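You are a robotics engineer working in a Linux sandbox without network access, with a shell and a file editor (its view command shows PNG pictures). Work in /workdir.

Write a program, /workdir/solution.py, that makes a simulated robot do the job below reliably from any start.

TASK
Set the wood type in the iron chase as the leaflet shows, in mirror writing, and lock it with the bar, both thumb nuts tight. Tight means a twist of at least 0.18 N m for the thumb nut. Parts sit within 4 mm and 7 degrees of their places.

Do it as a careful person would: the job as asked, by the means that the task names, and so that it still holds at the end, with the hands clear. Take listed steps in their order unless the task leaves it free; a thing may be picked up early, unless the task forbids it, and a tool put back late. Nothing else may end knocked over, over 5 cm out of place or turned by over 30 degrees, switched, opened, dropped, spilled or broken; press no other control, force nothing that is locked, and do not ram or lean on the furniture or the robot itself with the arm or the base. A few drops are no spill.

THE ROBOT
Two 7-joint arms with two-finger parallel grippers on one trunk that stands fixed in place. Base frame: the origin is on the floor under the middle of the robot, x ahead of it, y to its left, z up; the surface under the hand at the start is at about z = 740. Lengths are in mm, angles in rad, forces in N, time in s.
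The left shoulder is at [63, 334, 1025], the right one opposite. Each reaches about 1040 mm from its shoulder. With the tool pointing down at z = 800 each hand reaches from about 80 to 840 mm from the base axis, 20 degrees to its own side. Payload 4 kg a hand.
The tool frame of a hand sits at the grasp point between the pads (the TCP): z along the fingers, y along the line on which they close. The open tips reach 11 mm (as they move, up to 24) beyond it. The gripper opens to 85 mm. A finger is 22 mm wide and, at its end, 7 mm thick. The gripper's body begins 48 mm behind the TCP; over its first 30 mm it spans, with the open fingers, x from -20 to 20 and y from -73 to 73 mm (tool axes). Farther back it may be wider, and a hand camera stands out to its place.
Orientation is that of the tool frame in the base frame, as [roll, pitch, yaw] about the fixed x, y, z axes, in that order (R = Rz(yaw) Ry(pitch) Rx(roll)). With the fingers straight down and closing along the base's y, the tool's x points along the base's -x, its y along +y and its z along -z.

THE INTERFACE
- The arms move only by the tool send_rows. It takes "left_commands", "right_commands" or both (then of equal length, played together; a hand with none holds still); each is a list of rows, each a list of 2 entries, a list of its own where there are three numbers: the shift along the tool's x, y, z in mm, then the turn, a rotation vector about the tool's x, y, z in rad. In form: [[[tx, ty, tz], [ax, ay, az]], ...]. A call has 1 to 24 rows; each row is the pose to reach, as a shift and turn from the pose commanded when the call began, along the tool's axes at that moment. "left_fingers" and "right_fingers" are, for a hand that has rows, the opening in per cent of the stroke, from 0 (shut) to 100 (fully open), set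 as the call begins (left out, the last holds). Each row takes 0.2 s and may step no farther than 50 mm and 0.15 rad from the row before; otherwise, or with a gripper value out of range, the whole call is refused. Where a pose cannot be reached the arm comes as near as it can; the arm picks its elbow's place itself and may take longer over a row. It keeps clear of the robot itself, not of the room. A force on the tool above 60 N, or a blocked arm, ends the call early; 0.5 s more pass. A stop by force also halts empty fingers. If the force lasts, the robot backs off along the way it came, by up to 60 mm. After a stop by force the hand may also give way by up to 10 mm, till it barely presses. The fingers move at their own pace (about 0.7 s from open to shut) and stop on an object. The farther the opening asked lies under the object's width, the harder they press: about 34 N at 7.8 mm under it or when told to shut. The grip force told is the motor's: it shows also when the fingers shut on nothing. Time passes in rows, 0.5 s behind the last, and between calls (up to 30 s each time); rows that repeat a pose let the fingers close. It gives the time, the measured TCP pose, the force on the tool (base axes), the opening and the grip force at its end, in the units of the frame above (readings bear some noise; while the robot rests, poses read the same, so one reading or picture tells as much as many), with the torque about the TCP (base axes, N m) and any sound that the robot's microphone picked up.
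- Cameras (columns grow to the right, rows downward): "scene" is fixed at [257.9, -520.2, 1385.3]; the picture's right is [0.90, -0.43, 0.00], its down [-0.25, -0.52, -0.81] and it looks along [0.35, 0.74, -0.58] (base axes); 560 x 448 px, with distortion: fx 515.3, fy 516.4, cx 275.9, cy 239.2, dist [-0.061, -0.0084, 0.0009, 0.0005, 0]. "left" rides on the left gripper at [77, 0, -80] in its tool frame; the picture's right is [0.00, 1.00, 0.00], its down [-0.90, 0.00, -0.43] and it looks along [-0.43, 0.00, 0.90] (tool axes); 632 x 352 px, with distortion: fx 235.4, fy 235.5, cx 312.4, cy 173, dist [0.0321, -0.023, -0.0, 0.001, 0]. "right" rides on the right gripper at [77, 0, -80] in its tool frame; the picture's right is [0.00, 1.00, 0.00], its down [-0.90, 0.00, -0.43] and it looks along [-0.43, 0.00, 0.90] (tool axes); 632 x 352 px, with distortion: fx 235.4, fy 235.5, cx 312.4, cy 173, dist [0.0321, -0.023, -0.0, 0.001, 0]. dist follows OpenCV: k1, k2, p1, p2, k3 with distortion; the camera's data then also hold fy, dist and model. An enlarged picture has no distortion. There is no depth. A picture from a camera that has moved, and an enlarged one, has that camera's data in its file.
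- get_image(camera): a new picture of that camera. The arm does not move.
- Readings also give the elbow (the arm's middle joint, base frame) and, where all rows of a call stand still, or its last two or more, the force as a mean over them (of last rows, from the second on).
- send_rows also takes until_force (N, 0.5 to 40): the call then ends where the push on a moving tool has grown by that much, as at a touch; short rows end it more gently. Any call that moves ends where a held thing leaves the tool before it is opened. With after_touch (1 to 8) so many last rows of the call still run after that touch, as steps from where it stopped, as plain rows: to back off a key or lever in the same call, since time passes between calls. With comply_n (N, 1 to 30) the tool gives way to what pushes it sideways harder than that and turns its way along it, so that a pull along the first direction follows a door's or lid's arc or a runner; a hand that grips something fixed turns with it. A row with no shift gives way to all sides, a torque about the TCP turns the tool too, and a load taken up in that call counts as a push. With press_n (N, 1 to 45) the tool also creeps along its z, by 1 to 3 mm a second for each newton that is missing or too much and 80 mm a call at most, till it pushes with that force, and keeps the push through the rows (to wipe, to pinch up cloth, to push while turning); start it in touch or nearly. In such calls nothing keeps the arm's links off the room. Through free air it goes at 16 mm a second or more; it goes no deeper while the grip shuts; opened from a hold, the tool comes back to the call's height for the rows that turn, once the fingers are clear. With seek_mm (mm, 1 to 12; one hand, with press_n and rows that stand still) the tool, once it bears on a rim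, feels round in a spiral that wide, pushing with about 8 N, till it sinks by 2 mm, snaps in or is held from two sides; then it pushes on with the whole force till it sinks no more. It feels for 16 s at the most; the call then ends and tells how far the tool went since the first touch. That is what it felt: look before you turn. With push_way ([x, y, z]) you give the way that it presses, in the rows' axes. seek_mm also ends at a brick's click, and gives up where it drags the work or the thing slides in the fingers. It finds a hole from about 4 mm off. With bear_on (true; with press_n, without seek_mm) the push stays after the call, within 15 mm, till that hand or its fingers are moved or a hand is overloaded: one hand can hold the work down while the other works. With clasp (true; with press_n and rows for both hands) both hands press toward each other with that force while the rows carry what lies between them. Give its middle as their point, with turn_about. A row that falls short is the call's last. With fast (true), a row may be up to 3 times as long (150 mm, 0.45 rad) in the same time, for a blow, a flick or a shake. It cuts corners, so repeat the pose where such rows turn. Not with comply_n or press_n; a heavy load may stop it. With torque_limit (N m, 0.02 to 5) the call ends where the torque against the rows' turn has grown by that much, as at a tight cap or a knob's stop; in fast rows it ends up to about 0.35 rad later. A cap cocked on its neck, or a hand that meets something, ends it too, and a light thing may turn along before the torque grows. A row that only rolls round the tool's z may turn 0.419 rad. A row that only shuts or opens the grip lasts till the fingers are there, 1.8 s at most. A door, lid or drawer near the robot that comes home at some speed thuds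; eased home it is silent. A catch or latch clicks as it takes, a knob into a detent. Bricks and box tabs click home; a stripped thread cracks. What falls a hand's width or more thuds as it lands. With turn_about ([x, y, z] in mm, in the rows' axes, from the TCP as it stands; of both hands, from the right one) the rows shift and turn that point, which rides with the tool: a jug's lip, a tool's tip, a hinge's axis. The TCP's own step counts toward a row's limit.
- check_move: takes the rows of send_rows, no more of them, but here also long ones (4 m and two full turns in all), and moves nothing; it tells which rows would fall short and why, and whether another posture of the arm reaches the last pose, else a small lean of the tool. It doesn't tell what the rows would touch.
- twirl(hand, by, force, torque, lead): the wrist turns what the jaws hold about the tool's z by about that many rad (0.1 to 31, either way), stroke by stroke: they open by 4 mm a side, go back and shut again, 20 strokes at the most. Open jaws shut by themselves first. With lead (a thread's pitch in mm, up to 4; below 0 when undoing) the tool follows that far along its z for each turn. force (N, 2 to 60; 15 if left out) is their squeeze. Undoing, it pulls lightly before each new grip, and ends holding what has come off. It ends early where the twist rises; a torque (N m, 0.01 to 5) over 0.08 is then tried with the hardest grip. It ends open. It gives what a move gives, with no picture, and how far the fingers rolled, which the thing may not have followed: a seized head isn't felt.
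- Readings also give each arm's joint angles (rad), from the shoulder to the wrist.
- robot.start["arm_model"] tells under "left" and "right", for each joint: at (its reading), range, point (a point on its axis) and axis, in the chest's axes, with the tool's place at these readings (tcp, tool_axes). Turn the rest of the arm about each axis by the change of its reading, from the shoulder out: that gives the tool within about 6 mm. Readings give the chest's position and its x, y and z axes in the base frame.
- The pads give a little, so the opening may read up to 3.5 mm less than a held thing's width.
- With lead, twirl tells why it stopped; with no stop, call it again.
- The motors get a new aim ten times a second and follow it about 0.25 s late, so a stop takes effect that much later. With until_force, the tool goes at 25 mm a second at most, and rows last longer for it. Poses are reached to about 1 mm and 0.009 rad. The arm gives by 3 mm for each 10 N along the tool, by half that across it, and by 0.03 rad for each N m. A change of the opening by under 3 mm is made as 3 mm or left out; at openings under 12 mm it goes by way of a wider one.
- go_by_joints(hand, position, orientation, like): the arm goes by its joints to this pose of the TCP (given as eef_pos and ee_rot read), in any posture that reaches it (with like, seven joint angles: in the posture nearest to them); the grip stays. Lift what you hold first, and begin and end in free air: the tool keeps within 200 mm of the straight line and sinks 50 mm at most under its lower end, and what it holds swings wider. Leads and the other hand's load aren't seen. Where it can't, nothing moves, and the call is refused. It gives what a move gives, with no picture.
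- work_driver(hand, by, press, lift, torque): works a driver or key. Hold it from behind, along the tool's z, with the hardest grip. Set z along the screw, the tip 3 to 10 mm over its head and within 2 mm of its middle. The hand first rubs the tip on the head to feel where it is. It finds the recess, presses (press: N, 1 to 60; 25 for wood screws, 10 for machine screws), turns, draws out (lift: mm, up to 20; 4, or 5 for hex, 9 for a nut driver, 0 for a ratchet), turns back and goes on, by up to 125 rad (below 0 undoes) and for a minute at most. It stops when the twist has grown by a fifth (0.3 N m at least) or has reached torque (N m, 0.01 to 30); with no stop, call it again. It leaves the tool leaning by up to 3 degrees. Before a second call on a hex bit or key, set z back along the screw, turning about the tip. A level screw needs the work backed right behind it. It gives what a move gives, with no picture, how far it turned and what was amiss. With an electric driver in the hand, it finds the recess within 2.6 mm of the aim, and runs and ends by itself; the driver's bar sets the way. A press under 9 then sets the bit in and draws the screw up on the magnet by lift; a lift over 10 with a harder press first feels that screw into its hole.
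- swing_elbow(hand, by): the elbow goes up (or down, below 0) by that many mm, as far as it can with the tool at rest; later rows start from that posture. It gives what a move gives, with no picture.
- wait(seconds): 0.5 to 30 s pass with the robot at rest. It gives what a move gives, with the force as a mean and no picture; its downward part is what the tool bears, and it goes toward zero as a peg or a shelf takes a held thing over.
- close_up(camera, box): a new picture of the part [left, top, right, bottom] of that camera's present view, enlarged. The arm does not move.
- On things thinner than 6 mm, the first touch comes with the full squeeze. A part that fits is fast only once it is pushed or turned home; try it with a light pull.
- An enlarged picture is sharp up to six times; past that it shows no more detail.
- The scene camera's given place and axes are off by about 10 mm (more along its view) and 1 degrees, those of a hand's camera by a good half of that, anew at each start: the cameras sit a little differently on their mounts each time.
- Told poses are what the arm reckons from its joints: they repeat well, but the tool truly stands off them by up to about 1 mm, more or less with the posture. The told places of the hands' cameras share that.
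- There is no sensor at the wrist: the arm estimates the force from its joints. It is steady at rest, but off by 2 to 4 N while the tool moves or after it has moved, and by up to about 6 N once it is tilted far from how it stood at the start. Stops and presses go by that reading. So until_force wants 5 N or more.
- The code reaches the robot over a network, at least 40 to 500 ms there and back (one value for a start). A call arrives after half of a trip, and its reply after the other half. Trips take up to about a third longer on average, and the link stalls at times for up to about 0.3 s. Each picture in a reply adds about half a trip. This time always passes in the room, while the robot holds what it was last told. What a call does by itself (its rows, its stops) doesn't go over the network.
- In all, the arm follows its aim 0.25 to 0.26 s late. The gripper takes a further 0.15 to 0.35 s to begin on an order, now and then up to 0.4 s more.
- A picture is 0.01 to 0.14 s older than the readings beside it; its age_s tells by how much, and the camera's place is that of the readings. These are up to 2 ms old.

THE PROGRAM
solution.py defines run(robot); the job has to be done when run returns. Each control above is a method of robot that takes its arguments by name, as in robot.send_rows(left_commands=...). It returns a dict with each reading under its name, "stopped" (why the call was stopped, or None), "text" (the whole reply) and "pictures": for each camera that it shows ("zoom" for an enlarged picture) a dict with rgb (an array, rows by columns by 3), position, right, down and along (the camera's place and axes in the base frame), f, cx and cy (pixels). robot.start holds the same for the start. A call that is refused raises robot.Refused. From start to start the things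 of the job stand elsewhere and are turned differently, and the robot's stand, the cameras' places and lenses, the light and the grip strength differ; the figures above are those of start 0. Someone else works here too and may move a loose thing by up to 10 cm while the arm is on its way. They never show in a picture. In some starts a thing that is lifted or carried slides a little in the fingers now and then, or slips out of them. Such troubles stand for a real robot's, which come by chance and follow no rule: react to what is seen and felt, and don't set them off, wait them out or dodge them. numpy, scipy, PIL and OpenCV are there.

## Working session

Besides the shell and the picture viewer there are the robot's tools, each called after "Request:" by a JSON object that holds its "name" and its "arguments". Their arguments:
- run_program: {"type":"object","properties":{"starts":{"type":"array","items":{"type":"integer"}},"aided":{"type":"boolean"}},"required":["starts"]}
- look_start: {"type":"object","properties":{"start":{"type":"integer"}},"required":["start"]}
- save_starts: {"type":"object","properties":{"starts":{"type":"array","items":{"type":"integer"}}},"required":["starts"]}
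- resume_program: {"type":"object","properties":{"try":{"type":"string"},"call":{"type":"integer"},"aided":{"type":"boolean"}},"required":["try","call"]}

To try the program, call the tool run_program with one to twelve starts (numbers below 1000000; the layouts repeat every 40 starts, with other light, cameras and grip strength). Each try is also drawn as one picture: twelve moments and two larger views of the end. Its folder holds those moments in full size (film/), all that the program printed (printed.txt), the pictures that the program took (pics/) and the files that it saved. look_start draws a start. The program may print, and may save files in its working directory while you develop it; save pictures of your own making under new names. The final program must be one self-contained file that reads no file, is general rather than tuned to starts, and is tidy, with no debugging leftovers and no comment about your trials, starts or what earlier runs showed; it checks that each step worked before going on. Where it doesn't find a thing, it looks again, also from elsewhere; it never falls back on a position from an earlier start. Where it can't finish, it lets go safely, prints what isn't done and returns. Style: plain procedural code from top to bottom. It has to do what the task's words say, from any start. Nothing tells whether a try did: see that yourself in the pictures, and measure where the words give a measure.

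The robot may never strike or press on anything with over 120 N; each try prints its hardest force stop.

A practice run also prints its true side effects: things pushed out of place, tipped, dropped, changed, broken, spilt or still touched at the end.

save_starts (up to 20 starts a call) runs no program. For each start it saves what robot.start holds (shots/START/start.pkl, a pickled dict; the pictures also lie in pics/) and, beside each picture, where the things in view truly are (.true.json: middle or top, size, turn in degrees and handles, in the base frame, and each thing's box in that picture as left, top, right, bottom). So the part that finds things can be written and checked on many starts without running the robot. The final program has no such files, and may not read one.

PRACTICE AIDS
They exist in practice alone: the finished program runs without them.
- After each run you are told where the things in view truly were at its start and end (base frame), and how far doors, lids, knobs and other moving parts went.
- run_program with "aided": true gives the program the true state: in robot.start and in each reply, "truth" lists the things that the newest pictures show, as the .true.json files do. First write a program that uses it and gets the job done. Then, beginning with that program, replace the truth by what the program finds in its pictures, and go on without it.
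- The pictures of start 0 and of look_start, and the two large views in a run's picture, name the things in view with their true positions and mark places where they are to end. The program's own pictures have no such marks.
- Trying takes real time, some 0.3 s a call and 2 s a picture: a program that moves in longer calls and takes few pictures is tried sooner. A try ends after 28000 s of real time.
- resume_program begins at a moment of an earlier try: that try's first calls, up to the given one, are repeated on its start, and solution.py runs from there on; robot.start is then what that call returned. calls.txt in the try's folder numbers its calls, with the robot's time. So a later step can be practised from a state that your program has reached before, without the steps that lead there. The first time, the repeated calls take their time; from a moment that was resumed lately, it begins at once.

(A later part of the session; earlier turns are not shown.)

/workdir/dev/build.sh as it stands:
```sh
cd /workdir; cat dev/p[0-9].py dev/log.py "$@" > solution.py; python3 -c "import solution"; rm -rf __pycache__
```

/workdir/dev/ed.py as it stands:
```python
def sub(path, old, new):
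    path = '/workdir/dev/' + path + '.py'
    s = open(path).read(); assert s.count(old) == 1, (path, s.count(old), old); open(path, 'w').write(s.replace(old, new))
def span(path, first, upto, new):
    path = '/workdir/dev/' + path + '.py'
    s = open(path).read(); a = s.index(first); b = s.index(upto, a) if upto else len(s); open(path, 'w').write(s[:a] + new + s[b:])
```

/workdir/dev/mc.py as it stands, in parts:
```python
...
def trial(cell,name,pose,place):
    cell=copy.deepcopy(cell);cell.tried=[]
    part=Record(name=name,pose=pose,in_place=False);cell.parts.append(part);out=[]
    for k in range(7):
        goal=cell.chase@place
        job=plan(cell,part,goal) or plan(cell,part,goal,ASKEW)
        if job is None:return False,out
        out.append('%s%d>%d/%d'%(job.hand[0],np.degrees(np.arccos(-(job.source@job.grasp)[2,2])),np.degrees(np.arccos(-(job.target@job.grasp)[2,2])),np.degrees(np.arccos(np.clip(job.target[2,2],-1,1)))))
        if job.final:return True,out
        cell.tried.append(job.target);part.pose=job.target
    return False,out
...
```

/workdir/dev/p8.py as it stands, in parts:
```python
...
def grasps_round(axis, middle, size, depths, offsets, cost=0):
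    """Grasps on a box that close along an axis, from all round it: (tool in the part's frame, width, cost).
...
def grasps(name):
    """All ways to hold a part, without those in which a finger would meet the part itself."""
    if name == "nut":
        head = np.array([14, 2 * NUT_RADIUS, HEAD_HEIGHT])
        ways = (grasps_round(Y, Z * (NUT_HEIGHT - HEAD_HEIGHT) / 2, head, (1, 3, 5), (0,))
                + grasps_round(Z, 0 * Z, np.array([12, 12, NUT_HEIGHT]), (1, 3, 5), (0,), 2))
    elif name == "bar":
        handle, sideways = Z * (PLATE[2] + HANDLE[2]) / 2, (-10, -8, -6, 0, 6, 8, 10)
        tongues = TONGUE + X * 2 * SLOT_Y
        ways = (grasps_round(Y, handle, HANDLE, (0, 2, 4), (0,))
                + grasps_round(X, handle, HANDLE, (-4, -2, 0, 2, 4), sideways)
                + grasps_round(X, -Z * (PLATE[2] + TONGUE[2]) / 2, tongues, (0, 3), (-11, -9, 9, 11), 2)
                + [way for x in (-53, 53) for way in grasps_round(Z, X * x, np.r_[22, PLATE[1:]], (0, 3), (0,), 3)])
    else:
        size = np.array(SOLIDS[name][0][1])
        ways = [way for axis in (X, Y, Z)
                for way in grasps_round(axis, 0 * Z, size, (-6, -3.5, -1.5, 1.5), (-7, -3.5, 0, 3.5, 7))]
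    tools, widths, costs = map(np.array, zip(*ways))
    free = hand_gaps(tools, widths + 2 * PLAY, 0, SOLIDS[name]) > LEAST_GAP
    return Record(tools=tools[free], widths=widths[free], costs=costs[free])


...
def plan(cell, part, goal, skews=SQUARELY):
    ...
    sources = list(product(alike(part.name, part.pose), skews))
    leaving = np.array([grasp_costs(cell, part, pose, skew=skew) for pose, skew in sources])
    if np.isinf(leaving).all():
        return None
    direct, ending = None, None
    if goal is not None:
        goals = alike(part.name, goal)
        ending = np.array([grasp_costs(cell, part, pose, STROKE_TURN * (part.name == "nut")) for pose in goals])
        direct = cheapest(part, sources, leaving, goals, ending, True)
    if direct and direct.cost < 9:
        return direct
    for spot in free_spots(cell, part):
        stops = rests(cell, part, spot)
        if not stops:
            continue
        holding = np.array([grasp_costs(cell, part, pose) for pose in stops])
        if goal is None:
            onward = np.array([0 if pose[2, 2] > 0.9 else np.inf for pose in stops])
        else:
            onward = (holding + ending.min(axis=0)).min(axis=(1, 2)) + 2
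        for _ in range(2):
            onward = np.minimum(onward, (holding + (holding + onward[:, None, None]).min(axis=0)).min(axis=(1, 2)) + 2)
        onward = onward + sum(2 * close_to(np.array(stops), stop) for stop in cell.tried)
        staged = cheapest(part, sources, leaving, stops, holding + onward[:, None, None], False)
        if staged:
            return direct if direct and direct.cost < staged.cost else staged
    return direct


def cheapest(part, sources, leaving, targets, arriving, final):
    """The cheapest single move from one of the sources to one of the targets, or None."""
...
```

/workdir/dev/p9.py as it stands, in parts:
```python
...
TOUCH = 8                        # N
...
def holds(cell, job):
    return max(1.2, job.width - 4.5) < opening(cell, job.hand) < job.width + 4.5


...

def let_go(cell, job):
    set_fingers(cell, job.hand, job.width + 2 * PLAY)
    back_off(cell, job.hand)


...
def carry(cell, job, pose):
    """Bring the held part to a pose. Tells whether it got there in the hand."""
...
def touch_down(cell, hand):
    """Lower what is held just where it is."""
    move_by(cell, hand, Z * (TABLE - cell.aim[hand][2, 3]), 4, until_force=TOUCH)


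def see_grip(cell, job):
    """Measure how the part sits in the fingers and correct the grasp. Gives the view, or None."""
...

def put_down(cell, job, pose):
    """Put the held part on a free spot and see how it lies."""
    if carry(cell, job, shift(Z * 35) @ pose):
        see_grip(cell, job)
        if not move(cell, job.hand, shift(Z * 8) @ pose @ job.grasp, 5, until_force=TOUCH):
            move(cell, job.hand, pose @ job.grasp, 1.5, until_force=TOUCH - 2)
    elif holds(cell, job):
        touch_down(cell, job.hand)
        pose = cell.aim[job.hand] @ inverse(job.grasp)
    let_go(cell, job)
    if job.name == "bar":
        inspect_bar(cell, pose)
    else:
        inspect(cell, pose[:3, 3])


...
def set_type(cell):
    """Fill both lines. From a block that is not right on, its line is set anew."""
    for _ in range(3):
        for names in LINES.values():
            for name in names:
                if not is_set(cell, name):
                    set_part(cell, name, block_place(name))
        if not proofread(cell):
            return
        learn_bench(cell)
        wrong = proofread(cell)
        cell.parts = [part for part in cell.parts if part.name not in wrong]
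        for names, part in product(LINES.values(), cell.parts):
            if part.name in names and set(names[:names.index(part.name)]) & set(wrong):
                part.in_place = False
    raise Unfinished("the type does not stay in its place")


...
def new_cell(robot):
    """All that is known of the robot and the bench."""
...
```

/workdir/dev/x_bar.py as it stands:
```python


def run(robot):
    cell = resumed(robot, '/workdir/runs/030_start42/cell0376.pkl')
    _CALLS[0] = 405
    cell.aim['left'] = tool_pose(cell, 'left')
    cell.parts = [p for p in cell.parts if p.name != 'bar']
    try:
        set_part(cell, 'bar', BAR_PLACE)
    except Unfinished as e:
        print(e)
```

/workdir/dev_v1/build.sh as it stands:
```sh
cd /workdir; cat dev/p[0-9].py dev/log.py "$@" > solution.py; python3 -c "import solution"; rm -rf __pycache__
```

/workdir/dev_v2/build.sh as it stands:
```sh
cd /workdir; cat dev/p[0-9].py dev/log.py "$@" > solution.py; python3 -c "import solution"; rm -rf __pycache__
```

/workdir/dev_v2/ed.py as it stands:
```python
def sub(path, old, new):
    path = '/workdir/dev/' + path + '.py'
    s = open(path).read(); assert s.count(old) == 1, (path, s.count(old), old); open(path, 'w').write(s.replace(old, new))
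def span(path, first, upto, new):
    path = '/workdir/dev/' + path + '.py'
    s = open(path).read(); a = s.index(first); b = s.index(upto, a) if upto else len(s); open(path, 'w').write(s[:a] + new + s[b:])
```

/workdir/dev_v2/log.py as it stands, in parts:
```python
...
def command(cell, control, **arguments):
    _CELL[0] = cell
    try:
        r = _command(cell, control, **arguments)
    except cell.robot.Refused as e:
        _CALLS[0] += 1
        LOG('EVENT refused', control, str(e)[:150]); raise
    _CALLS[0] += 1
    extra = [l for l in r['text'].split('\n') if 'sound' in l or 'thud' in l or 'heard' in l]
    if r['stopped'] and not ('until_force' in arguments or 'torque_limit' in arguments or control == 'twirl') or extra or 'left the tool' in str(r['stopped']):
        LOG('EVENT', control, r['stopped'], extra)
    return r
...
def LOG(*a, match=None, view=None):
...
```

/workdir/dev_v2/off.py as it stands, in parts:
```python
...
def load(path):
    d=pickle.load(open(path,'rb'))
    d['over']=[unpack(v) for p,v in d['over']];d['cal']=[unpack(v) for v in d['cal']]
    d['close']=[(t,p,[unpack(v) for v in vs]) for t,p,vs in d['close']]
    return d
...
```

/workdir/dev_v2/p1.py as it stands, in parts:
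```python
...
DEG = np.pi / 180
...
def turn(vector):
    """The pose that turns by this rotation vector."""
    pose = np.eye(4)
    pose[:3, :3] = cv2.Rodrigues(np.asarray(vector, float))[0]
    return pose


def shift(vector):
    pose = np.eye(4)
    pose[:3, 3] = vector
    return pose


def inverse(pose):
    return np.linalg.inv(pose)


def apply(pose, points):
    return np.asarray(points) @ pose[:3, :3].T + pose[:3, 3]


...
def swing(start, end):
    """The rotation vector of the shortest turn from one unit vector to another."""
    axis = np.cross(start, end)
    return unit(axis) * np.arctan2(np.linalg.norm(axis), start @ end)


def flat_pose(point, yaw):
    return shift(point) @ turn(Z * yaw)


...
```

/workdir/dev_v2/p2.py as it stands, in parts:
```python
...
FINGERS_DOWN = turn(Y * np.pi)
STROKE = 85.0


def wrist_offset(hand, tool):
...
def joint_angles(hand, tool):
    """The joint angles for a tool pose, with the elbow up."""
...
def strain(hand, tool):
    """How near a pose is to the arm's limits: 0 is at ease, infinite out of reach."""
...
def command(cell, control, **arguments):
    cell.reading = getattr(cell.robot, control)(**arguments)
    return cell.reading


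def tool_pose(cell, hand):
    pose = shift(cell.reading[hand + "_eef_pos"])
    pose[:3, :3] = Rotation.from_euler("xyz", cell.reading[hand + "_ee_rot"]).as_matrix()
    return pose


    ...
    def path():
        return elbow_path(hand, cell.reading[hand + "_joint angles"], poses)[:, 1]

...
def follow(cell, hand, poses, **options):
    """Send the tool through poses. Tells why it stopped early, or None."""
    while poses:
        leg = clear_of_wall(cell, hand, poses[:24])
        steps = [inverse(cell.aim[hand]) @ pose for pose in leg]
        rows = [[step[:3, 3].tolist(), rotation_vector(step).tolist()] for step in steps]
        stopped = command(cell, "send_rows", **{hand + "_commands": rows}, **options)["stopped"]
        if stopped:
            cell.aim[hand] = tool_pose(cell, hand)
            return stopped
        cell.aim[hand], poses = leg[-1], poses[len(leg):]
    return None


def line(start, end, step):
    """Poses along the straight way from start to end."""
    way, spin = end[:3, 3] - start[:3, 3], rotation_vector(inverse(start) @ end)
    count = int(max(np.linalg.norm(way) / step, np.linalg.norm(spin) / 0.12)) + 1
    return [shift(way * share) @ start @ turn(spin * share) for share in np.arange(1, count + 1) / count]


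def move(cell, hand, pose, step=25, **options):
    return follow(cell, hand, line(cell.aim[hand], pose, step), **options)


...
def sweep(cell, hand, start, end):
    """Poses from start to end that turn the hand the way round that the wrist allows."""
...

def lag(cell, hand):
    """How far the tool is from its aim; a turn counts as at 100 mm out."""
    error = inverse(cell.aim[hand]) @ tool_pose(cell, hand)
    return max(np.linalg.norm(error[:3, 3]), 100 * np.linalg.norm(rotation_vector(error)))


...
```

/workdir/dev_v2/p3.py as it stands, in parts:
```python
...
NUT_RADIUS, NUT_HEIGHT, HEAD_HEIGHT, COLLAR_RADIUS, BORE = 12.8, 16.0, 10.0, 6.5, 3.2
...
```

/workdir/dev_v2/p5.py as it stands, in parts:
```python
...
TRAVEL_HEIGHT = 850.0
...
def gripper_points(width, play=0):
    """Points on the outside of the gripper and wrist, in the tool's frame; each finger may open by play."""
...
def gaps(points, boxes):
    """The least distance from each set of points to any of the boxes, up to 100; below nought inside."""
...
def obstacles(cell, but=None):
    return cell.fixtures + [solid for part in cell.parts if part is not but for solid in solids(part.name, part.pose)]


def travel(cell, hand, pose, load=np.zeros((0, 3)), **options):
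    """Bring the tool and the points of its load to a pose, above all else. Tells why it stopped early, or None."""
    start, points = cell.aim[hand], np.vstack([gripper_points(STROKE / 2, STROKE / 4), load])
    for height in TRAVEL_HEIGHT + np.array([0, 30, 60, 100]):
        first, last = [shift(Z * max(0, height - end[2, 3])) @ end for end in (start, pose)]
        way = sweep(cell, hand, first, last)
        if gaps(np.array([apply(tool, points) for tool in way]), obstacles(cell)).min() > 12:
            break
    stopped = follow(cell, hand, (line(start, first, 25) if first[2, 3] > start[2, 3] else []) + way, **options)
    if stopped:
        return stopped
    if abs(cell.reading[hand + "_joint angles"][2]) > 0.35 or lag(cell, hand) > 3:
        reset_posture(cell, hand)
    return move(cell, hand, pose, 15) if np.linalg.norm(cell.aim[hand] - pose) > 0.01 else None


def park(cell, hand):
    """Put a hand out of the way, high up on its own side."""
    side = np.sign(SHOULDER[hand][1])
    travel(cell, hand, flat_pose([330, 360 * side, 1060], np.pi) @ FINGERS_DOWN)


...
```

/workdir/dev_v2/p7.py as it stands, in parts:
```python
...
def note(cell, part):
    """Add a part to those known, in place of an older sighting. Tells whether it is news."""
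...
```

View /tmp/o.png

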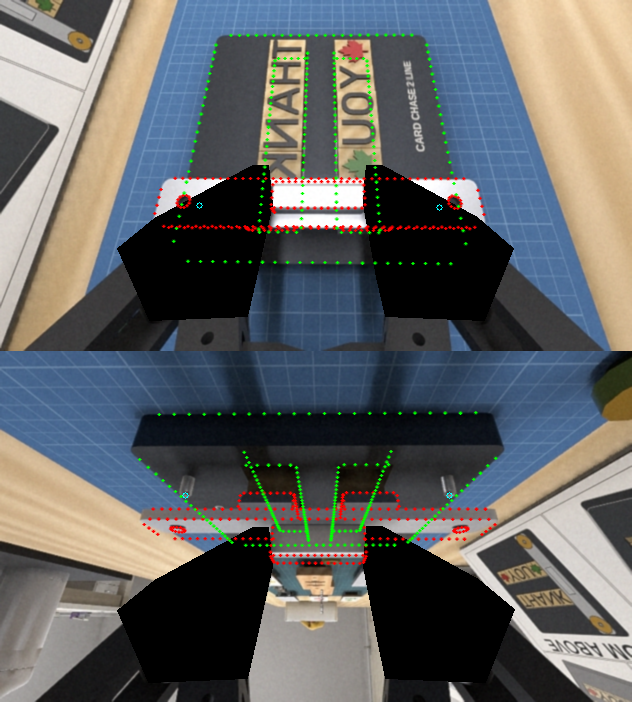

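```bash
cd /workdir && awk '$3>1050 && $3<1116' runs/031_start42/trace.txt | cut -c1-220; for f in runs/02[678]_start*/log.txt runs/030_*/log.txt; do awk -v f=$f '/ plan .*True.*, (2[6-9]|[3-5][0-9])\)/{p=1; printf "\n%s %s %s: ", substr(f,6,11), $3, $NF; next} / plan |==/{p=0} p&&/lower/{printf "L[%s] ", substr($0,index($0,"[")+1,17)} p&&/sits|start|EVENT/{printf "%s ", substr($0,5,50)}' $f; done | cut -c1-230
```

```text
603 send_rows 1052.0 left [636.2, 130.4, 880.7] [3.136, 0.698, 1.567] [0.347, 0.937, 0.684, 1.347, -1.25, 1.436, -0.934] [383.0, 220.0, 1271.0] [-3.2, 1.5, -1.5] 43.9
604 go_by_joints 1054.6 left [636.3, 131.3, 879.4] [-3.14, 0.698, 1.569] [-0.003, 0.866, -0.002, 1.321, -0.796, 1.117, -1.143] [380.1, 335.9, 1297.8] [-1.7, 2.0, -2.1] 43.9
605 send_rows 1056.1 left [636.7, 130.5, 822.6] [-3.14, 0.698, 1.569] [-0.012, 0.953, -0.021, 1.346, -0.826, 1.031, -1.058] [402.9, 340.0, 1268.8] [-1.0, 1.2, -2.1] 43.9
607 send_rows 1057.7 left [636.1, 125.9, 823.7] [-3.133, 0.612, 1.572] [0.059, 0.927, 0.031, 1.333, -0.773, 1.021, -1.145] [395.9, 314.9, 1277.0] [-2.0, 0.0, 1.4] 43.9
608 send_rows 1059.7 left [637.0, 127.5, 821.4] [-3.135, 0.609, 1.572] [0.058, 0.93, 0.031, 1.335, -0.771, 1.014, -1.141] [396.9, 316.2, 1276.2] [-1.7, 0.5, -0.9] 43.9
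609 send_rows 1060.9 left [636.5, 127.1, 820.9] [-3.14, 0.616, 1.562] [0.052, 0.934, 0.026, 1.335, -0.775, 1.014, -1.127] [398.1, 316.9, 1275.0] [-2.4, 3.2, 8.5] 43.9
610 send_rows 1061.8 left [636.9, 127.7, 820.2] [-3.141, 0.618, 1.561] [0.051, 0.935, 0.024, 1.335, -0.775, 1.014, -1.124] [398.1, 317.9, 1275.0] [-3.6, 3.7, 11.0] 43.9
611 send_rows 1064.6 left [637.8, 133.0, 808.8] [3.138, 0.612, 1.562] [0.044, 0.951, 0.023, 1.34, -0.778, 0.997, -1.107] [402.0, 321.2, 1269.1] [-1.3, 1.5, 0.1] 44.9
612 send_rows 1065.9 left [637.3, 128.6, 813.9] [-3.135, 0.606, 1.574] [0.058, 0.942, 0.03, 1.335, -0.773, 1.004, -1.136] [399.9, 316.0, 1271.8] [-0.4, 4.3, -2.0] 44.9
613 send_rows 1066.8 left [637.0, 126.2, 813.8] [-3.14, 0.613, 1.566] [0.056, 0.942, 0.024, 1.339, -0.778, 1.0, -1.126] [399.9, 316.0, 1271.8] [-1.6, 3.6, 2.6] 44.9
614 send_rows 1068.8 left [637.1, 126.9, 812.2] [-3.141, 0.616, 1.564] [0.051, 0.946, 0.021, 1.339, -0.78, 0.998, -1.117] [401.1, 318.0, 1271.0] [-0.5, 2.7, 0.2] 44.5
615 send_rows 1069.7 left [634.8, 124.8, 813.0] [-3.128, 0.602, 1.571] [0.066, 0.941, 0.031, 1.335, -0.768, 1.005, -1.143] [400.0, 313.1, 1271.9] [-0.9, 1.9, -1.9] 44.5
616 send_rows 1070.6 left [636.6, 125.0, 813.0] [-3.129, 0.604, 1.571] [0.065, 0.944, 0.031, 1.33, -0.77, 1.007, -1.141] [401.1, 313.2, 1271.0] [-1.9, 2.7, 0.7] 44.5
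617 send_rows 1072.6 left [637.8, 126.4, 811.6] [-3.131, 0.606, 1.572] [0.059, 0.949, 0.03, 1.328, -0.771, 1.007, -1.138] [402.0, 315.1, 1270.1] [-0.9, 2.9, 0.0] 44.5
618 send_rows 1073.4 left [634.3, 125.0, 813.6] [-3.129, 0.607, 1.571] [0.061, 0.941, 0.026, 1.34, -0.771, 1.004, -1.136] [400.2, 315.1, 1273.2] [-0.9, 2.0, -1.3] 44.5
619 send_rows 1074.3 left [633.6, 125.7, 812.2] [-3.129, 0.607, 1.571] [0.059, 0.942, 0.026, 1.344, -0.773, 1.0, -1.131] [399.9, 315.1, 1272.2] [-0.4, 2.0, -1.1] 44.5
620 send_rows 1076.1 left [634.4, 126.7, 811.5] [-3.131, 0.607, 1.571] [0.058, 0.944, 0.026, 1.342, -0.773, 0.998, -1.131] [400.9, 316.0, 1271.9] [-1.4, 3.3, 0.7] 44.5
621 send_rows 1076.9 left [634.8, 124.9, 813.1] [-3.141, 0.609, 1.566] [0.059, 0.937, 0.023, 1.349, -0.778, 0.991, -1.124] [399.0, 315.0, 1273.0] [-1.9, 1.8, -1.5] 44.5
622 send_rows 1080.8 left [635.4, 124.8, 843.3] [-3.141, 0.609, 1.566] [0.065, 0.892, 0.035, 1.333, -0.759, 1.038, -1.169] [387.0, 314.1, 1289.1] [-1.9, 1.4, -2.6] 44.5
623 send_rows 1086.3 left [540.9, 99.1, 879.8] [2.559, 0.079, -0.925] [0.079, 1.031, -0.382, 0.942, -0.113, 1.597, 0.574] [419.0, 308.0, 1243.0] [-0.3, 0.3, -1.1] 44.5
624 send_rows 1090.9 left [461.9, 77.1, 880.1] [2.94, -0.904, -2.854] [0.201, 1.285, -0.609, 0.665, 0.063, 2.058, 2.311] [456.0, 256.1, 1146.9] [0.6, 0.4, -1.6] 44.5
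626 send_rows 1093.0 left [455.7, 76.7, 798.7] [-3.133, -0.957, 3.14] [0.213, 1.429, -0.625, 0.639, 0.134, 1.998, 2.525] [468.1, 249.0, 1088.3] [-0.5, 0.2, -2.1] 44.5
628 send_rows 1094.7 left [454.8, 76.1, 796.1] [-3.123, -0.998, 3.133] [0.243, 1.452, -0.522, 0.581, 0.04, 2.049, 2.569] [466.9, 235.9, 1077.9] [-0.2, -0.5, -2.4] 44.5
629 send_rows 1096.8 left [457.1, 76.9, 788.7] [-3.124, -0.997, 3.135] [0.255, 1.464, -0.473, 0.559, 0.009, 2.054, 2.594] [466.0, 230.9, 1073.0] [0.1, -0.2, -1.5] 44.5
630 send_rows 1098.5 left [457.0, 76.9, 788.7] [-3.124, -0.997, 3.135] [0.255, 1.464, -0.473, 0.559, 0.009, 2.054, 2.594] [466.0, 230.9, 1073.0] [0.3, -0.3, -0.9] 50.4
631 send_rows 1099.4 left [457.0, 76.9, 788.7] [-3.124, -0.997, 3.135] [0.255, 1.464, -0.473, 0.559, 0.009, 2.054, 2.594] [466.0, 230.9, 1073.0] [0.3, -0.3, -0.8] 50.4
632 send_rows 1105.0 left [359.3, 168.5, 867.3] [3.002, 0.037, -1.277] [0.463, 0.419, 0.042, 2.0, -0.108, 0.857, 0.927] [215.8, 258.0, 1409.0] [-0.9, -0.4, 1.2] 85.2
633 send_rows 1109.5 left [352.7, 166.8, 866.2] [3.042, 0.04, -1.211] [-0.374, 0.958, -1.463, 2.018, 0.925, 1.244, -0.272] [373.0, 465.0, 1272.0] [0.4, 0.4, 0.7] 85.2
634 swing_elbow 1112.2 left [352.4, 166.9, 865.6] [3.038, 0.035, -1.212] [0.084, 0.449, -0.496, 2.033, 0.204, 0.812, 0.513] [239.1, 320.8, 1404.9] [0.5, 0.3, 0.6] 85.2
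635 send_rows 1114.3 left [357.6, 110.3, 923.0] [3.136, 0.0, -0.431] [0.377, 0.318, -0.319, 1.934, 0.117, 0.906, -0.323] [181.9, 288.0, 1425.0] [-0.4, 0.0, -0.3] 85.2

026_start8/ Y 50): L[0.49 0.24 0.28] [] sits Y [-0.46 -0.29  0.89] [ 0.42 -1.64 -0.22] m0. 
026_start9/ green 50): L[ 0.33 -0.04 -0.33] sits green leaf [ 0.01 -0.19  0.99] [ 0.46 -1.35 - sits T [-0.67  0.8   0.44] [ 3.19  0.97 -0.03] m0. sits H [-0.34  0.53  0.84] [ 0.79 -0.77 -0.13] m0. sits A [-0.06  0.71  0.31] [ 3.06
027_start17 H 50): L[0.46 0.28 0.11] [] sits H [ 0.47 -0.02  1.  ] [0.4  1.77 0.06] m0.89  
027_start18 nut 40): L[0.6  0.38 4.48] [] start 0.00 25.60 [6.8, -1.4, -6.1]   sits nut [-0.04  0.33 -0.12] [ 0.12 -0.11  0.04] m 
027_start19 N 50): L[-0.52 -0.22 -0.14] sits N [-0.33  0.02  0.52] [-0.03 -2.08 -0.1 ] m0. 
027_start20 U 50): L[ 0.06 -0.33  0.29] sits U [-0.67  0.4   1.03] [-0.11 -1.61  0.32] m0. 
028_start21 nut 40): L[ 1.45 -0.95  3.55] start 0.20 23.50 [-0.9, 2.1, -6.1]   sits nut [0.93 1.2  0.28] [-0.72  0.92 -0.09] m0.8 
028_start25 Y 50): L[ 0.19 -0.61  0.66] sits Y [-0.83 -0.01  0.55] [-0.   -1.72 -0.25] m0. 
028_start26 N 30): L[ 0.23 -0.4   0.35] sits N [ 0.1  -0.46  1.14] [ 0.5  -0.45 -0.04] m0. 
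028_start26 O 40): L[ 0.09 -0.09 19.  ] L[ 0.09  0.61 18.2 ] L[ 0.29  0.31 17.7 ] L[-0.31 -0.69 19.2 ] L[ 0.19  0.11 19.1 ] 
028_start26 O 40): L[0.13 0.25 0.42] [] sits O [0.16 0.04 1.05] [ 0.29  0.34 -0.26] m0.83  
028_start26 nut 30): L[-0.83  0.71  3.5 ] start 0.10 23.80 [4.9, 0.1, -8.0]   sits nut [-1.24 -0.44 -0.69] [ 0.06 -0.43  0.07] m 
028_start27 nut 40): L[-0.3  -0.38  3.75] start 0.10 23.60 [-3.2, -0.1, -4.0]   sits nut [ 0.25 -0.29 -0.5 ] [0.93 0.49 0.  ] m0.7 
028_start29 T 30): L[-0.35 -0.25 -0.24] sits T [-1.42  0.37  0.59] [ 0.82 -0.29  0.37] m0. 
030_start41 H 30): L[ 0.17 -0.1   1.66] sits H [ 0.5  -0.65  0.98] [-0.19 -1.24  0.03] m0. 
030_start41 Y 50): L[-0.21  0.27 -0.31] sits Y [-0.54  0.64  1.17] [ 0.41 -1.66 -0.29] m0. 
030_start66 N 30): L[ 0.25 -0.17  0.58] sits N [-0.04 -0.01  1.07] [ 0.46  0.58 -0.06] m0. 
030_start66 O 40): L[-0.07  0.15  1.62] sits O [-0.73  0.4   0.82] [ 0.38 -0.73 -0.08] m0. 
030_start66 nut 30): L[ 0.12 -0.46  2.01] start 0.00 23.60 [-4.1, 0.3, -0.4]   sits nut [-0.48 -0.05  0.09] [-0.2  -0.07 -0.  ] m 
```

```bash
cd /workdir && cat > dev/x_short.py <<'EOF'


def run(robot):
    cell = new_cell(robot)
    print([(j['range']) for j in robot.start['arm_model']['left']['joints']] if 'joints' in robot.start['arm_model']['left'] else robot.start['arm_model']['left'])
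    hand = 'left'
    def say(tag):
        r = cell.reading
        print(tag, r['stopped'], '|', [l for l in r['text'].split('\n') if not l.startswith(('left_', 'right_', 'chest', 'time'))], r['left_eef_pos'], r['left_ee_rot'], r['left_joint angles'], 'lag %.1f' % lag(cell, hand))
    base = flat_pose([460, 77, 900], np.pi) @ FINGERS_DOWN
    travel(cell, hand, base); say('base')
    for tilt in (45, 60, 75):
        move(cell, hand, shift(base[:3, 3]) @ turn(Y * tilt * DEG) @ shift(-base[:3, 3]) @ base); say('tilt %d' % tilt)
    follow(cell, hand, [cell.aim[hand]]); say('zero')
    move(cell, hand, base); say('back')
    move(cell, hand, shift([300, 0, 0]) @ base); say('far')
    move(cell, hand, shift([420, 0, 0]) @ base); say('farther')
    follow(cell, hand, [cell.aim[hand]]); say('zero')
    move(cell, hand, base); say('back')
EOF
sh dev/build.sh dev/x_short.py
```

```text
(no output)
```

Request:
{"name": "run_program", "arguments": {"starts": [42]}}

```text
start 42: the program ran to its end; ended at 28 s after 14 calls; force stops 0; side effects: none; picture: runs/032_start42/film.png
truly, at the start (base frame, mm): iron chase middle [635.0, 60.0, 763.0], turned -90.0 degrees; letter t block middle [528.0, 374.0, 752.0], turned -100.0 degrees; letter h block middle [365.0, 29.0, 752.0], turned 99.0 degrees; letter a block middle [577.0, 276.0, 761.0], turned 127.0 degrees; letter n block middle [484.0, -104.0, 761.0], turned -139.0 degrees; letter k block middle [684.0, 254.0, 761.0], turned -79.0 degrees; red leaf block middle [748.0, 305.0, 752.0], turned -159.0 degrees; letter y block middle [760.0, -138.0, 761.0], turned 61.0 degrees; letter o block middle [772.0, -48.0, 761.0], turned 19.0 degrees; letter u block middle [498.0, 230.0, 761.0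], turned -105.0 degrees; green leaf block middle [694.0, -112.0, 761.0], turned 112.0 degrees; locking bar middle [482.0, 81.0, 763.0], turned -158.0 degrees; thumb nut middle [753.0, 169.0, 757.0], turned -102.0 degrees; thumb nut middle [649.0, -119.0, 757.0], turned -175.0 degrees; yellow leaf blotter middle [527.0, -263.0, 763.0], turned -90.0 degrees; blue project board middle [625.0, 60.0, 744.0], turned -90.0 degrees
truly, at the end (base frame, mm): iron chase middle [635.0, 60.0, 763.0], turned -90.0 degrees; letter t block middle [528.0, 374.0, 752.0], turned -100.0 degrees; letter h block middle [365.0, 29.0, 752.0], turned 99.0 degrees; letter a block middle [577.0, 276.0, 761.0], turned 127.0 degrees; letter n block middle [484.0, -104.0, 761.0], turned -139.0 degrees; letter k block middle [684.0, 254.0, 761.0], turned -79.0 degrees; red leaf block middle [748.0, 305.0, 752.0], turned -159.0 degrees; letter y block middle [760.0, -138.0, 761.0], turned 61.0 degrees; letter o block middle [772.0, -48.0, 761.0], turned 19.0 degrees; letter u block middle [498.0, 230.0, 761.0], turned -105.0 degrees; green leaf block middle [694.0, -112.0, 761.0], turned 112.0 degrees; locking bar middle [482.0, 81.0, 763.0], turned -158.0 degrees; thumb nut middle [753.0, 169.0, 757.0], turned -102.0 degrees; thumb nut middle [649.0, -119.0, 757.0], turned -175.0 degrees; blue project board middle [625.0, 60.0, 744.0], turned -90.0 degrees; yellow leaf blotter middle [527.0, -263.0, 763.0], turned -90.0 degrees
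, [0.001, 0.0005, -1.0]], 'slides': [False, False, False, False, False, False, False], 'tcp': [535.6, 418.5, -4.0], 'tool_axes': [[-1.0, 0.0007, -0.001], [0.0007, 1.0, 0.0005], [0.001, 0.0005, -1.0]]}
base None | ["left joints allow a turn about the tool's z of: [4.538, -3.491]"] [459.5, 76.8, 899.6] [-3.136, -0.004, -0.007] [0.759, 0.539, 0.291, 1.648, -0.173, 0.979, -0.401] lag 1.0
tilt 45 None | ["left joints allow a turn about the tool's z of: [4.014, -2.793]"] [459.6, 76.8, 899.5] [-3.14, 0.789, 0.0] [0.447, 1.086, 0.173, 0.824, -0.4, 1.995, -0.325] lag 0.7
tilt 60 None | ['left hand out of reach, approached as far as the arm can: row 2 (row 2: joint 6 at its end (1 is at the shoulder); short by 1.0 mm and 0.087 rad)', "left joints allow a turn about the tool's z of: [3.665, -2.443]"] [459.4, 77.5, 899.4] [-3.137, 0.873, 0.004] [0.232, 1.21, -0.517, 0.707, 0.017, 2.046, -0.628] lag 17.4
tilt 75 None | ['left hand out of reach, approached as far as the arm can: row 1 (row 1: joint 6 at its end (1 is at the shoulder); short by 1.0 mm and 0.087 rad)', "left joints allow a turn about the tool's z of: [3.665, -2.443]"] [459.2, 77.7, 899.1] [3.138, 0.885, -0.004] [0.23, 1.218, -0.517, 0.696, 0.01, 2.058, -0.623] lag 42.4
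zero None | ["left joints allow a turn about the tool's z of: [3.665, -2.443]"] [459.3, 77.6, 899.2] [3.138, 0.885, -0.004] [0.23, 1.218, -0.517, 0.696, 0.012, 2.056, -0.623] lag 42.4
back None | ["left joints allow a turn about the tool's z of: [4.887, -3.491]"] [458.1, 76.8, 899.6] [-3.142, -0.431, 0.002] [0.661, 0.393, -0.119, 2.016, 0.721, 0.529, -1.358] lag 43.1
far None | ["left joints allow a turn about the tool's z of: [3.84, -2.793]"] [730.9, 77.7, 1023.0] [-3.14, -0.426, 0.0] [0.326, 0.764, -0.262, 0.908, 0.417, 1.127, -0.597] lag 126.4
farther None | ['left hand out of reach, approached as far as the arm can: row 4 (row 4: joint 4 at its end (1 is at the shoulder); short by 14.0 mm and 0.0 rad)', "left joints allow a turn about the tool's z of: [3.316, -2.618]"] [805.8, 78.8, 1057.8] [3.14, -0.434, 0.004] [0.382, 1.122, -0.237, 0.026, 0.396, 1.587, -0.358] lag 174.4
zero None | ["left joints allow a turn about the tool's z of: [3.316, -2.618]"] [805.8, 78.8, 1058.0] [3.14, -0.434, 0.004] [0.382, 1.121, -0.239, 0.031, 0.396, 1.583, -0.358] lag 174.6
back None | ["left joints allow a turn about the tool's z of: [5.061, -3.142]"] [424.6, 78.9, 880.6] [3.138, -0.438, 0.005] [0.827, 0.382, 0.014, 2.128, 0.791, 0.442, -1.511] lag 43.8
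```

```bash
cd /workdir && cat runs/0[23]*/log.txt | grep -o "stopped in row.*" | sed 's/row [0-9]*/row N/' | cut -c1-260 | sort | uniq -c; cat runs/02[678]_*/log.txt runs/030*/log.txt | grep " lower " | sed 's/.*lower \[//; s/\].*//' | awk '{d=sqrt($1*$1+$2*$2); h[int(d*4)]++} END{for(i=0;i<12;i++)print i/4, h[i]}'; python3 - <<'EOF'
import pickle,glob
s=pickle.load(open(sorted(glob.glob('/workdir/shots/*/start.pkl'))[0],'rb'))
print(s['arm_model']['left']['range'])
EOF
```

```text
      1 stopped in row N (left hand): the arm was blocked (forearm on something outside); the commanded pose is now the measured one []  
    143 stopped in row N (left hand): the arm was blocked (upper arm on something outside); the commanded pose is now the measured one  
    206 stopped in row N (left hand): the arm was blocked (upper arm on something outside); the commanded pose is now the measured one []  
      2 stopped in row N (left hand): the arm was blocked; the commanded pose is now the measured one  
      5 stopped in row N (left hand): the arm was blocked; the commanded pose is now the measured one []  
     95 stopped in row N (left hand): the force on the tool changed by as much as was asked; the commanded pose now lies on the row's line, as far along as the tool got  
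     19 stopped in row N (left hand): the held thing left the tool; the commanded pose is now the measured one []  
      1 stopped in row N (right hand): the force on the tool changed by as much as was asked; the commanded pose now lies on the row's line, as far along as the tool got  
0 97
0.25 164
0.5 130
0.75 41
1 13
1.25 7
1.5 3
1.75 
2 1
2.25 
2.5 
2.75 
[[-3.05433, 3.05433], [-2.19911, 2.19911], [-3.05433, 3.05433], [0.03491, 2.53073], [-3.05433, 3.05433], [-2.04204, 2.04204], [-3.05433, 3.05433]]
```

```bash
cd /workdir && python3 - <<'EOF'
import sys; sys.path.insert(0,'/workdir/dev')
from ed import *
sub('p2','''STROKE = 85.0
''','''STROKE = 85.0
OUT_OF_REACH = "out of reach"
''')
sub('p2','''        stopped = command(cell, "send_rows", **{hand + "_commands": rows}, **options)["stopped"]
        if stopped:
            cell.aim[hand] = tool_pose(cell, hand)
            return stopped
''','''        reply = command(cell, "send_rows", **{hand + "_commands": rows}, **options)
        if reply["stopped"] or OUT_OF_REACH in reply["text"]:
            cell.aim[hand] = tool_pose(cell, hand)
            return reply["stopped"] or OUT_OF_REACH
''')
sub('p2','''    return follow(cell, hand, line(cell.aim[hand], pose, step), **options)
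''','''    """Send the tool straight to a pose. Tells why it stopped early, or None. After a touch its aim is on the line."""
    start = cell.aim[hand]
    stopped = follow(cell, hand, line(start, pose, step), **options)
    if "on the row's line" in str(stopped):
        cell.aim[hand] = min(line(start, pose, 0.1), key=lambda aim: np.linalg.norm((aim - cell.aim[hand])[:3, 3]))
    return stopped
''')
span('p2','def lag(',None,'''def go_elbow_up(cell, hand, pose):
    """Go to a pose by the joints, with the elbow up. Tells whether the arm did."""
    try:
        reply = command(cell, "go_by_joints", hand=hand, position=pose[:3, 3].tolist(),
                        orientation=Rotation.from_matrix(pose[:3, :3]).as_euler("xyz").tolist(),
                        like=joint_angles(hand, pose).tolist())
    except cell.robot.Refused:
        return False
    cell.aim[hand] = tool_pose(cell, hand) if reply["stopped"] else pose
    return not reply["stopped"]
''')
span('p5','def travel(','def park','''def raised(hand, pose, height):
    """A pose lifted to a height. It leans less there if the wrist needs that."""
    lifted = shift(Z * max(0, height - pose[2, 3])) @ pose
    eased = shift(lifted[:3, 3]) @ turn(-0.2 * swing(-Z, pose[:3, 2])) @ shift(-pose[:3, 3]) @ pose
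    return eased if strain(hand, eased) < strain(hand, lifted) == np.inf else lifted


def travel(cell, hand, pose, load=np.zeros((0, 3)), **options):
    """Bring the tool and the points of its load to a pose, above all else. Tells why it stopped early, or None."""
    start, points = cell.aim[hand], np.vstack([gripper_points(STROKE / 2, STROKE / 4), load])
    for height in TRAVEL_HEIGHT + np.array([0, 30, 60, 100]):
        first, last = raised(hand, start, height), raised(hand, pose, height)
        way = sweep(cell, hand, first, last)
        if gaps(np.array([apply(tool, points) for tool in way]), obstacles(cell)).min() > 12:
            break
    stopped = follow(cell, hand, ([] if np.allclose(start, first) else line(start, first, 25)) + way, **options)
    if stopped == OUT_OF_REACH or not stopped and abs(cell.reading[hand + "_joint angles"][2]) > 0.35:
        stopped = None if go_elbow_up(cell, hand, last) else stopped or cell.reading["stopped"]
    return stopped or (None if np.allclose(last, pose) else move(cell, hand, pose, 15))


''')
span('p9','def put_down','    let_go(cell, job)\n    if job.name == "bar"','''def put_down(cell, job, pose):
    """Put the held part on a free spot and see how it lies."""
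    hand, stopped = job.hand, OUT_OF_REACH
    if carry(cell, job, shift(Z * 35) @ pose):
        see_grip(cell, job)
        stopped = (move(cell, hand, shift(Z * 8) @ pose @ job.grasp, 5, until_force=TOUCH)
                   or move(cell, hand, pose @ job.grasp, 1.5, until_force=TOUCH - 2))
    if stopped == OUT_OF_REACH and holds(cell, job):
        touch_down(cell, hand)
        pose = cell.aim[hand] @ inverse(job.grasp)
''')
sub('p8','''        direct = cheapest(part, sources, leaving, goals, ending, True)
''','''        if part.name == "bar":   # only in a nearly upright hand do its holes find the studs
            ending[..., -grasps("bar").tools[:, 2, 2] < np.cos(25 * DEG)] = np.inf
        direct = cheapest(part, sources, leaving, goals, ending, True)
''')
sub('p8','for _ in range(2):\n            onward','for _ in range(3):\n            onward')
sub('log','''    if r['stopped'] and not''','''    if OUT_OF_REACH in r['text']: LOG('EVENT', [l for l in r['text'].split('\\n') if OUT_OF_REACH in l][0][60:])
    if control == 'go_by_joints' and np.linalg.norm(np.array(r[arguments['hand'] + '_eef_pos']) - arguments['position']) > 3: LOG('EVENT joints off', r['text'][:200])
    if r['stopped'] and not''')
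EOF
grep -n "lag(\|reset_posture" dev/p*.py; sh dev/build.sh dev/x_bar.py
```

```text
(no output)
```

Request:
{"name": "resume_program", "arguments": {"try": "030_start42", "call": 405}}

```text
start 42: the program ran to its end; ended at 903 s after 126 calls; force stops 0; side effects: none; picture: runs/033_start42/film.png
truly, at the start (base frame, mm): iron chase middle [635.0, 60.0, 763.0], turned -90.0 degrees; letter t block middle [528.0, 374.0, 752.0], turned -100.0 degrees; letter h block middle [365.0, 29.0, 752.0], turned 99.0 degrees; letter a block middle [577.0, 276.0, 761.0], turned 127.0 degrees; letter n block middle [484.0, -104.0, 761.0], turned -139.0 degrees; letter k block middle [684.0, 254.0, 761.0], turned -79.0 degrees; red leaf block middle [748.0, 305.0, 752.0], turned -159.0 degrees; letter y block middle [760.0, -138.0, 761.0], turned 61.0 degrees; letter o block middle [772.0, -48.0, 761.0], turned 19.0 degrees; letter u block middle [498.0, 230.0, 761.0], turned -105.0 degrees; green leaf block middle [694.0, -112.0, 761.0], turned 112.0 degrees; locking bar middle [482.0, 81.0, 763.0], turned -158.0 degrees; thumb nut middle [753.0, 169.0, 757.0], turned -102.0 degrees; thumb nut middle [649.0, -119.0, 757.0], turned -175.0 degrees; yellow leaf blotter middle [527.0, -263.0, 763.0], turned -90.0 degrees; blue project board middle [625.0, 60.0, 744.0], turned -90.0 degrees
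truly, at the end (base frame, mm): iron chase middle [635.0, 60.0, 763.0], turned -90.0 degrees; letter t block middle [660.0, 2.0, 769.0], turned -90.0 degrees; letter h block middle [660.0, 23.0, 769.0], turned 90.0 degrees; letter a block middle [660.0, 46.0, 769.0], turned -90.0 degrees; letter n block middle [659.0, 69.0, 769.0], turned -90.0 degrees; letter k block middle [660.0, 92.0, 769.0], turned -91.0 degrees; red leaf block middle [612.0, 3.0, 769.0], turned -90.0 degrees; letter y block middle [612.0, 26.0, 769.0], turned -90.0 degrees; letter o block middle [611.0, 47.0, 769.0], turned -90.0 degrees; letter u block middle [611.0, 68.0, 769.0], turned -90.0 degrees; green leaf block middle [612.0, 90.0, 769.0], turned -91.0 degrees; locking bar middle [636.0, 116.0, 772.0], turned -90.0 degrees; thumb nut middle [753.0, 169.0, 757.0], turned -102.0 degrees; thumb nut middle [649.0, -119.0, 757.0], turned -175.0 degrees; blue project board middle [625.0, 60.0, 744.0], turned -90.0 degrees; type leaflet middle [916.0, 73.0, 873.0], turned -88.0 degrees
```

```bash
cd /workdir && cut -c1-150 runs/033_start42/log.txt; export OMP_NUM_THREADS=1; (timeout 280 python3 dev/mc.py 030_start42 376 nut 60 1 0,180,90,30,60,-70,110 > /tmp/a.txt &  timeout 280 python3 dev/mc.py 030_start42 217 K 40 2 0,180,90,-90 > /tmp/b.txt; wait); grep -c OK /tmp/a.txt /tmp/b.txt; grep BAD /tmp/a.txt /tmp/b.txt
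```

```text
687 == set_part bar call 405  
716 surveying 425  
728 inspect_bar 0.54  
728 note ('bar', array([454.6,  58.5, 757.2]), 179, 0.54) True  
728 plan bar bar [454.58  58.54 757.16] ('left', False, 38.9, 73.0, 38)  
741 pick bar left [0.18 0.63 0.12] m0.60 #0
757 grip bar [ 1.31 -0.13  0.55] [-0.47  3.13  0.81] m0.66 #1
772 inspect_bar 0.43  
772 note ('bar', array([424.7,  74.9, 752.3]), 114, 0.43) True  
772 plan bar bar [424.67  74.86 752.33] ('left', False, 26.3, 42.0, 20)  
780 pick bar left [ 0.1  -0.43 -0.05] m0.36 #2
790 EVENT send_rows stopped in row 5 (left hand): the held thing left the tool; the commanded pose is now the measured one []  
800 inspect_bar 0.53  
800 note ('bar', array([402.5,  76.5, 752.3]), 4, 0.53) True  
800 plan bar bar [402.48  76.53 752.31] ('left', True, 3.2, 42.0, 0)  
806 pick bar left [0.53 1.13 0.11] m0.47 #3
821 grip bar [-1.67 -0.14  1.18] [ 0.53  1.8  -0.58] m0.49 #4
821 chase [-0.   -0.59  0.  ] -0.03 m0.87 #5
827 lower [-0.88 -0.36  7.34] [-1.3, 1.6, 1.5] stopped in row 16 (left hand): the force on the tool changed by as much as was asked; the commanded pos
831 lower [ 0.32  0.14 10.34] [-1.0, 1.8, 3.1] stopped in row 8 (left hand): the force on the tool changed by as much as was asked; the commanded pose
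836 lower [-0.28  0.14  9.44] [-0.3, 1.7, 3.3] stopped in row 8 (left hand): the force on the tool changed by as much as was asked; the commanded pose
840 lower [-0.78 -0.16  9.84] [0.4, 1.0, 1.8] stopped in row 7 (left hand): the force on the tool changed by as much as was asked; the commanded pose 
844 lower [ 0.52 -0.17  8.94] [0.2, 1.4, 2.3] stopped in row 8 (left hand): the force on the tool changed by as much as was asked; the commanded pose 
854 grip bar [-0.07 -0.04 -1.69] [-0.32 -1.31  0.6 ] m0.46 #6
870 inspect_bar 0.68  
870 note ('bar', array([404.1,  77.4, 751.8]), 0, 0.68) True  
870 plan bar bar [404.08  77.37 751.85] ('left', True, 3.2, 42.0, 0)  
878 pick bar left [0.29 0.7  0.06] m0.66 #7
893 grip bar [-0.75 -0.06 -0.59] [0.15 0.81 0.19] m0.61 #8
893 chase [ 0.29 -0.27  0.  ] -0.07 m0.68 #9
899 lower [0.2  0.23 2.03] [-2.0, 0.8, 5.6] None  
903 sits bar [0.86 0.96 0.54] [-4.02 -0.11  0.08] m0.67 #10
/tmp/a.txt:48
/tmp/b.txt:27
/tmp/a.txt:BAD 180.0 224 [727. 174. 757.] [] 5s
/tmp/a.txt:BAD 180.0 170 [ 496. -147.  757.] [] 5s
/tmp/a.txt:BAD 180.0 301 [500. -37. 757.] [] 4s
/tmp/a.txt:BAD 180.0 277 [467. 290. 748.] [] 4s
/tmp/a.txt:BAD 180.0 297 [446.  48. 748.] [] 4s
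/tmp/a.txt:BAD -70.0 28 [595. -38. 761.] [] 0s
/tmp/a.txt:BAD 180.0 282 [ 486. -111.  757.] [] 4s
/tmp/a.txt:BAD 180.0 287 [679. 297. 748.] [] 4s
/tmp/a.txt:BAD 180.0 168 [412. 184. 748.] [] 4s
/tmp/a.txt:BAD 180.0 21 [ 664. -126.  757.] [] 5s
/tmp/a.txt:BAD 180.0 102 [749. 244. 757.] [] 4s
/tmp/a.txt:BAD 180.0 290 [752. -57. 757.] [] 2s
```

```bash
cd /workdir && python3 - <<'EOF'
import sys; sys.path.insert(0,'/workdir/dev')
from ed import *
sub('p8','''        head = np.array([14, 2 * NUT_RADIUS, HEAD_HEIGHT])
        ways = (grasps_round(Y, Z * (NUT_HEIGHT - HEAD_HEIGHT) / 2, head, (1, 3, 5), (0,))
''','''        middle, head = Z * (NUT_HEIGHT - HEAD_HEIGHT) / 2, np.array([14, 2 * NUT_RADIUS, HEAD_HEIGHT])
        ways = (grasps_round(Y, middle, head, (1, 3, 5), (0,)) + grasps_round(Y, middle, head, (2,), (-9, 9), 2)
''')
sub('mc','''    part=Record(name=name,pose=pose,in_place=False);cell.parts.append(part);out=[]
''','''    part=Record(name=name,pose=pose,in_place=False);note(cell,part);out=[]
''')
EOF
export OMP_NUM_THREADS=1; (timeout 500 python3 dev/mc.py 030_start42 376 nut 40 1 180 > /tmp/a.txt &  timeout 500 python3 dev/mc.py 030_start42 376 nut 150 2 0,90,46 > /tmp/b.txt; wait); grep -c OK /tmp/a.txt /tmp/b.txt; grep BAD /tmp/a.txt /tmp/b.txt; head -8 /tmp/a.txt
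```

```text
/tmp/a.txt:40
/tmp/b.txt:150
OK  180.0 184 [807. -75. 748.] ['l30>29/0'] 1s
OK  180.0 198 [383. 248. 748.] ['l0>0/0'] 1s
OK  180.0 119 [733.  10. 775.] ['l9>10/0'] 1s
OK  180.0 48 [555. -43. 757.] ['l0>0/0'] 1s
OK  180.0 346 [703. 136. 775.] ['l0>0/0'] 1s
OK  180.0 224 [727. 174. 757.] ['l0>0/0'] 1s
OK  180.0 302 [604. 120. 775.] ['l0>0/0'] 1s
OK  180.0 53 [747. 211. 757.] ['l0>0/0'] 1s
```

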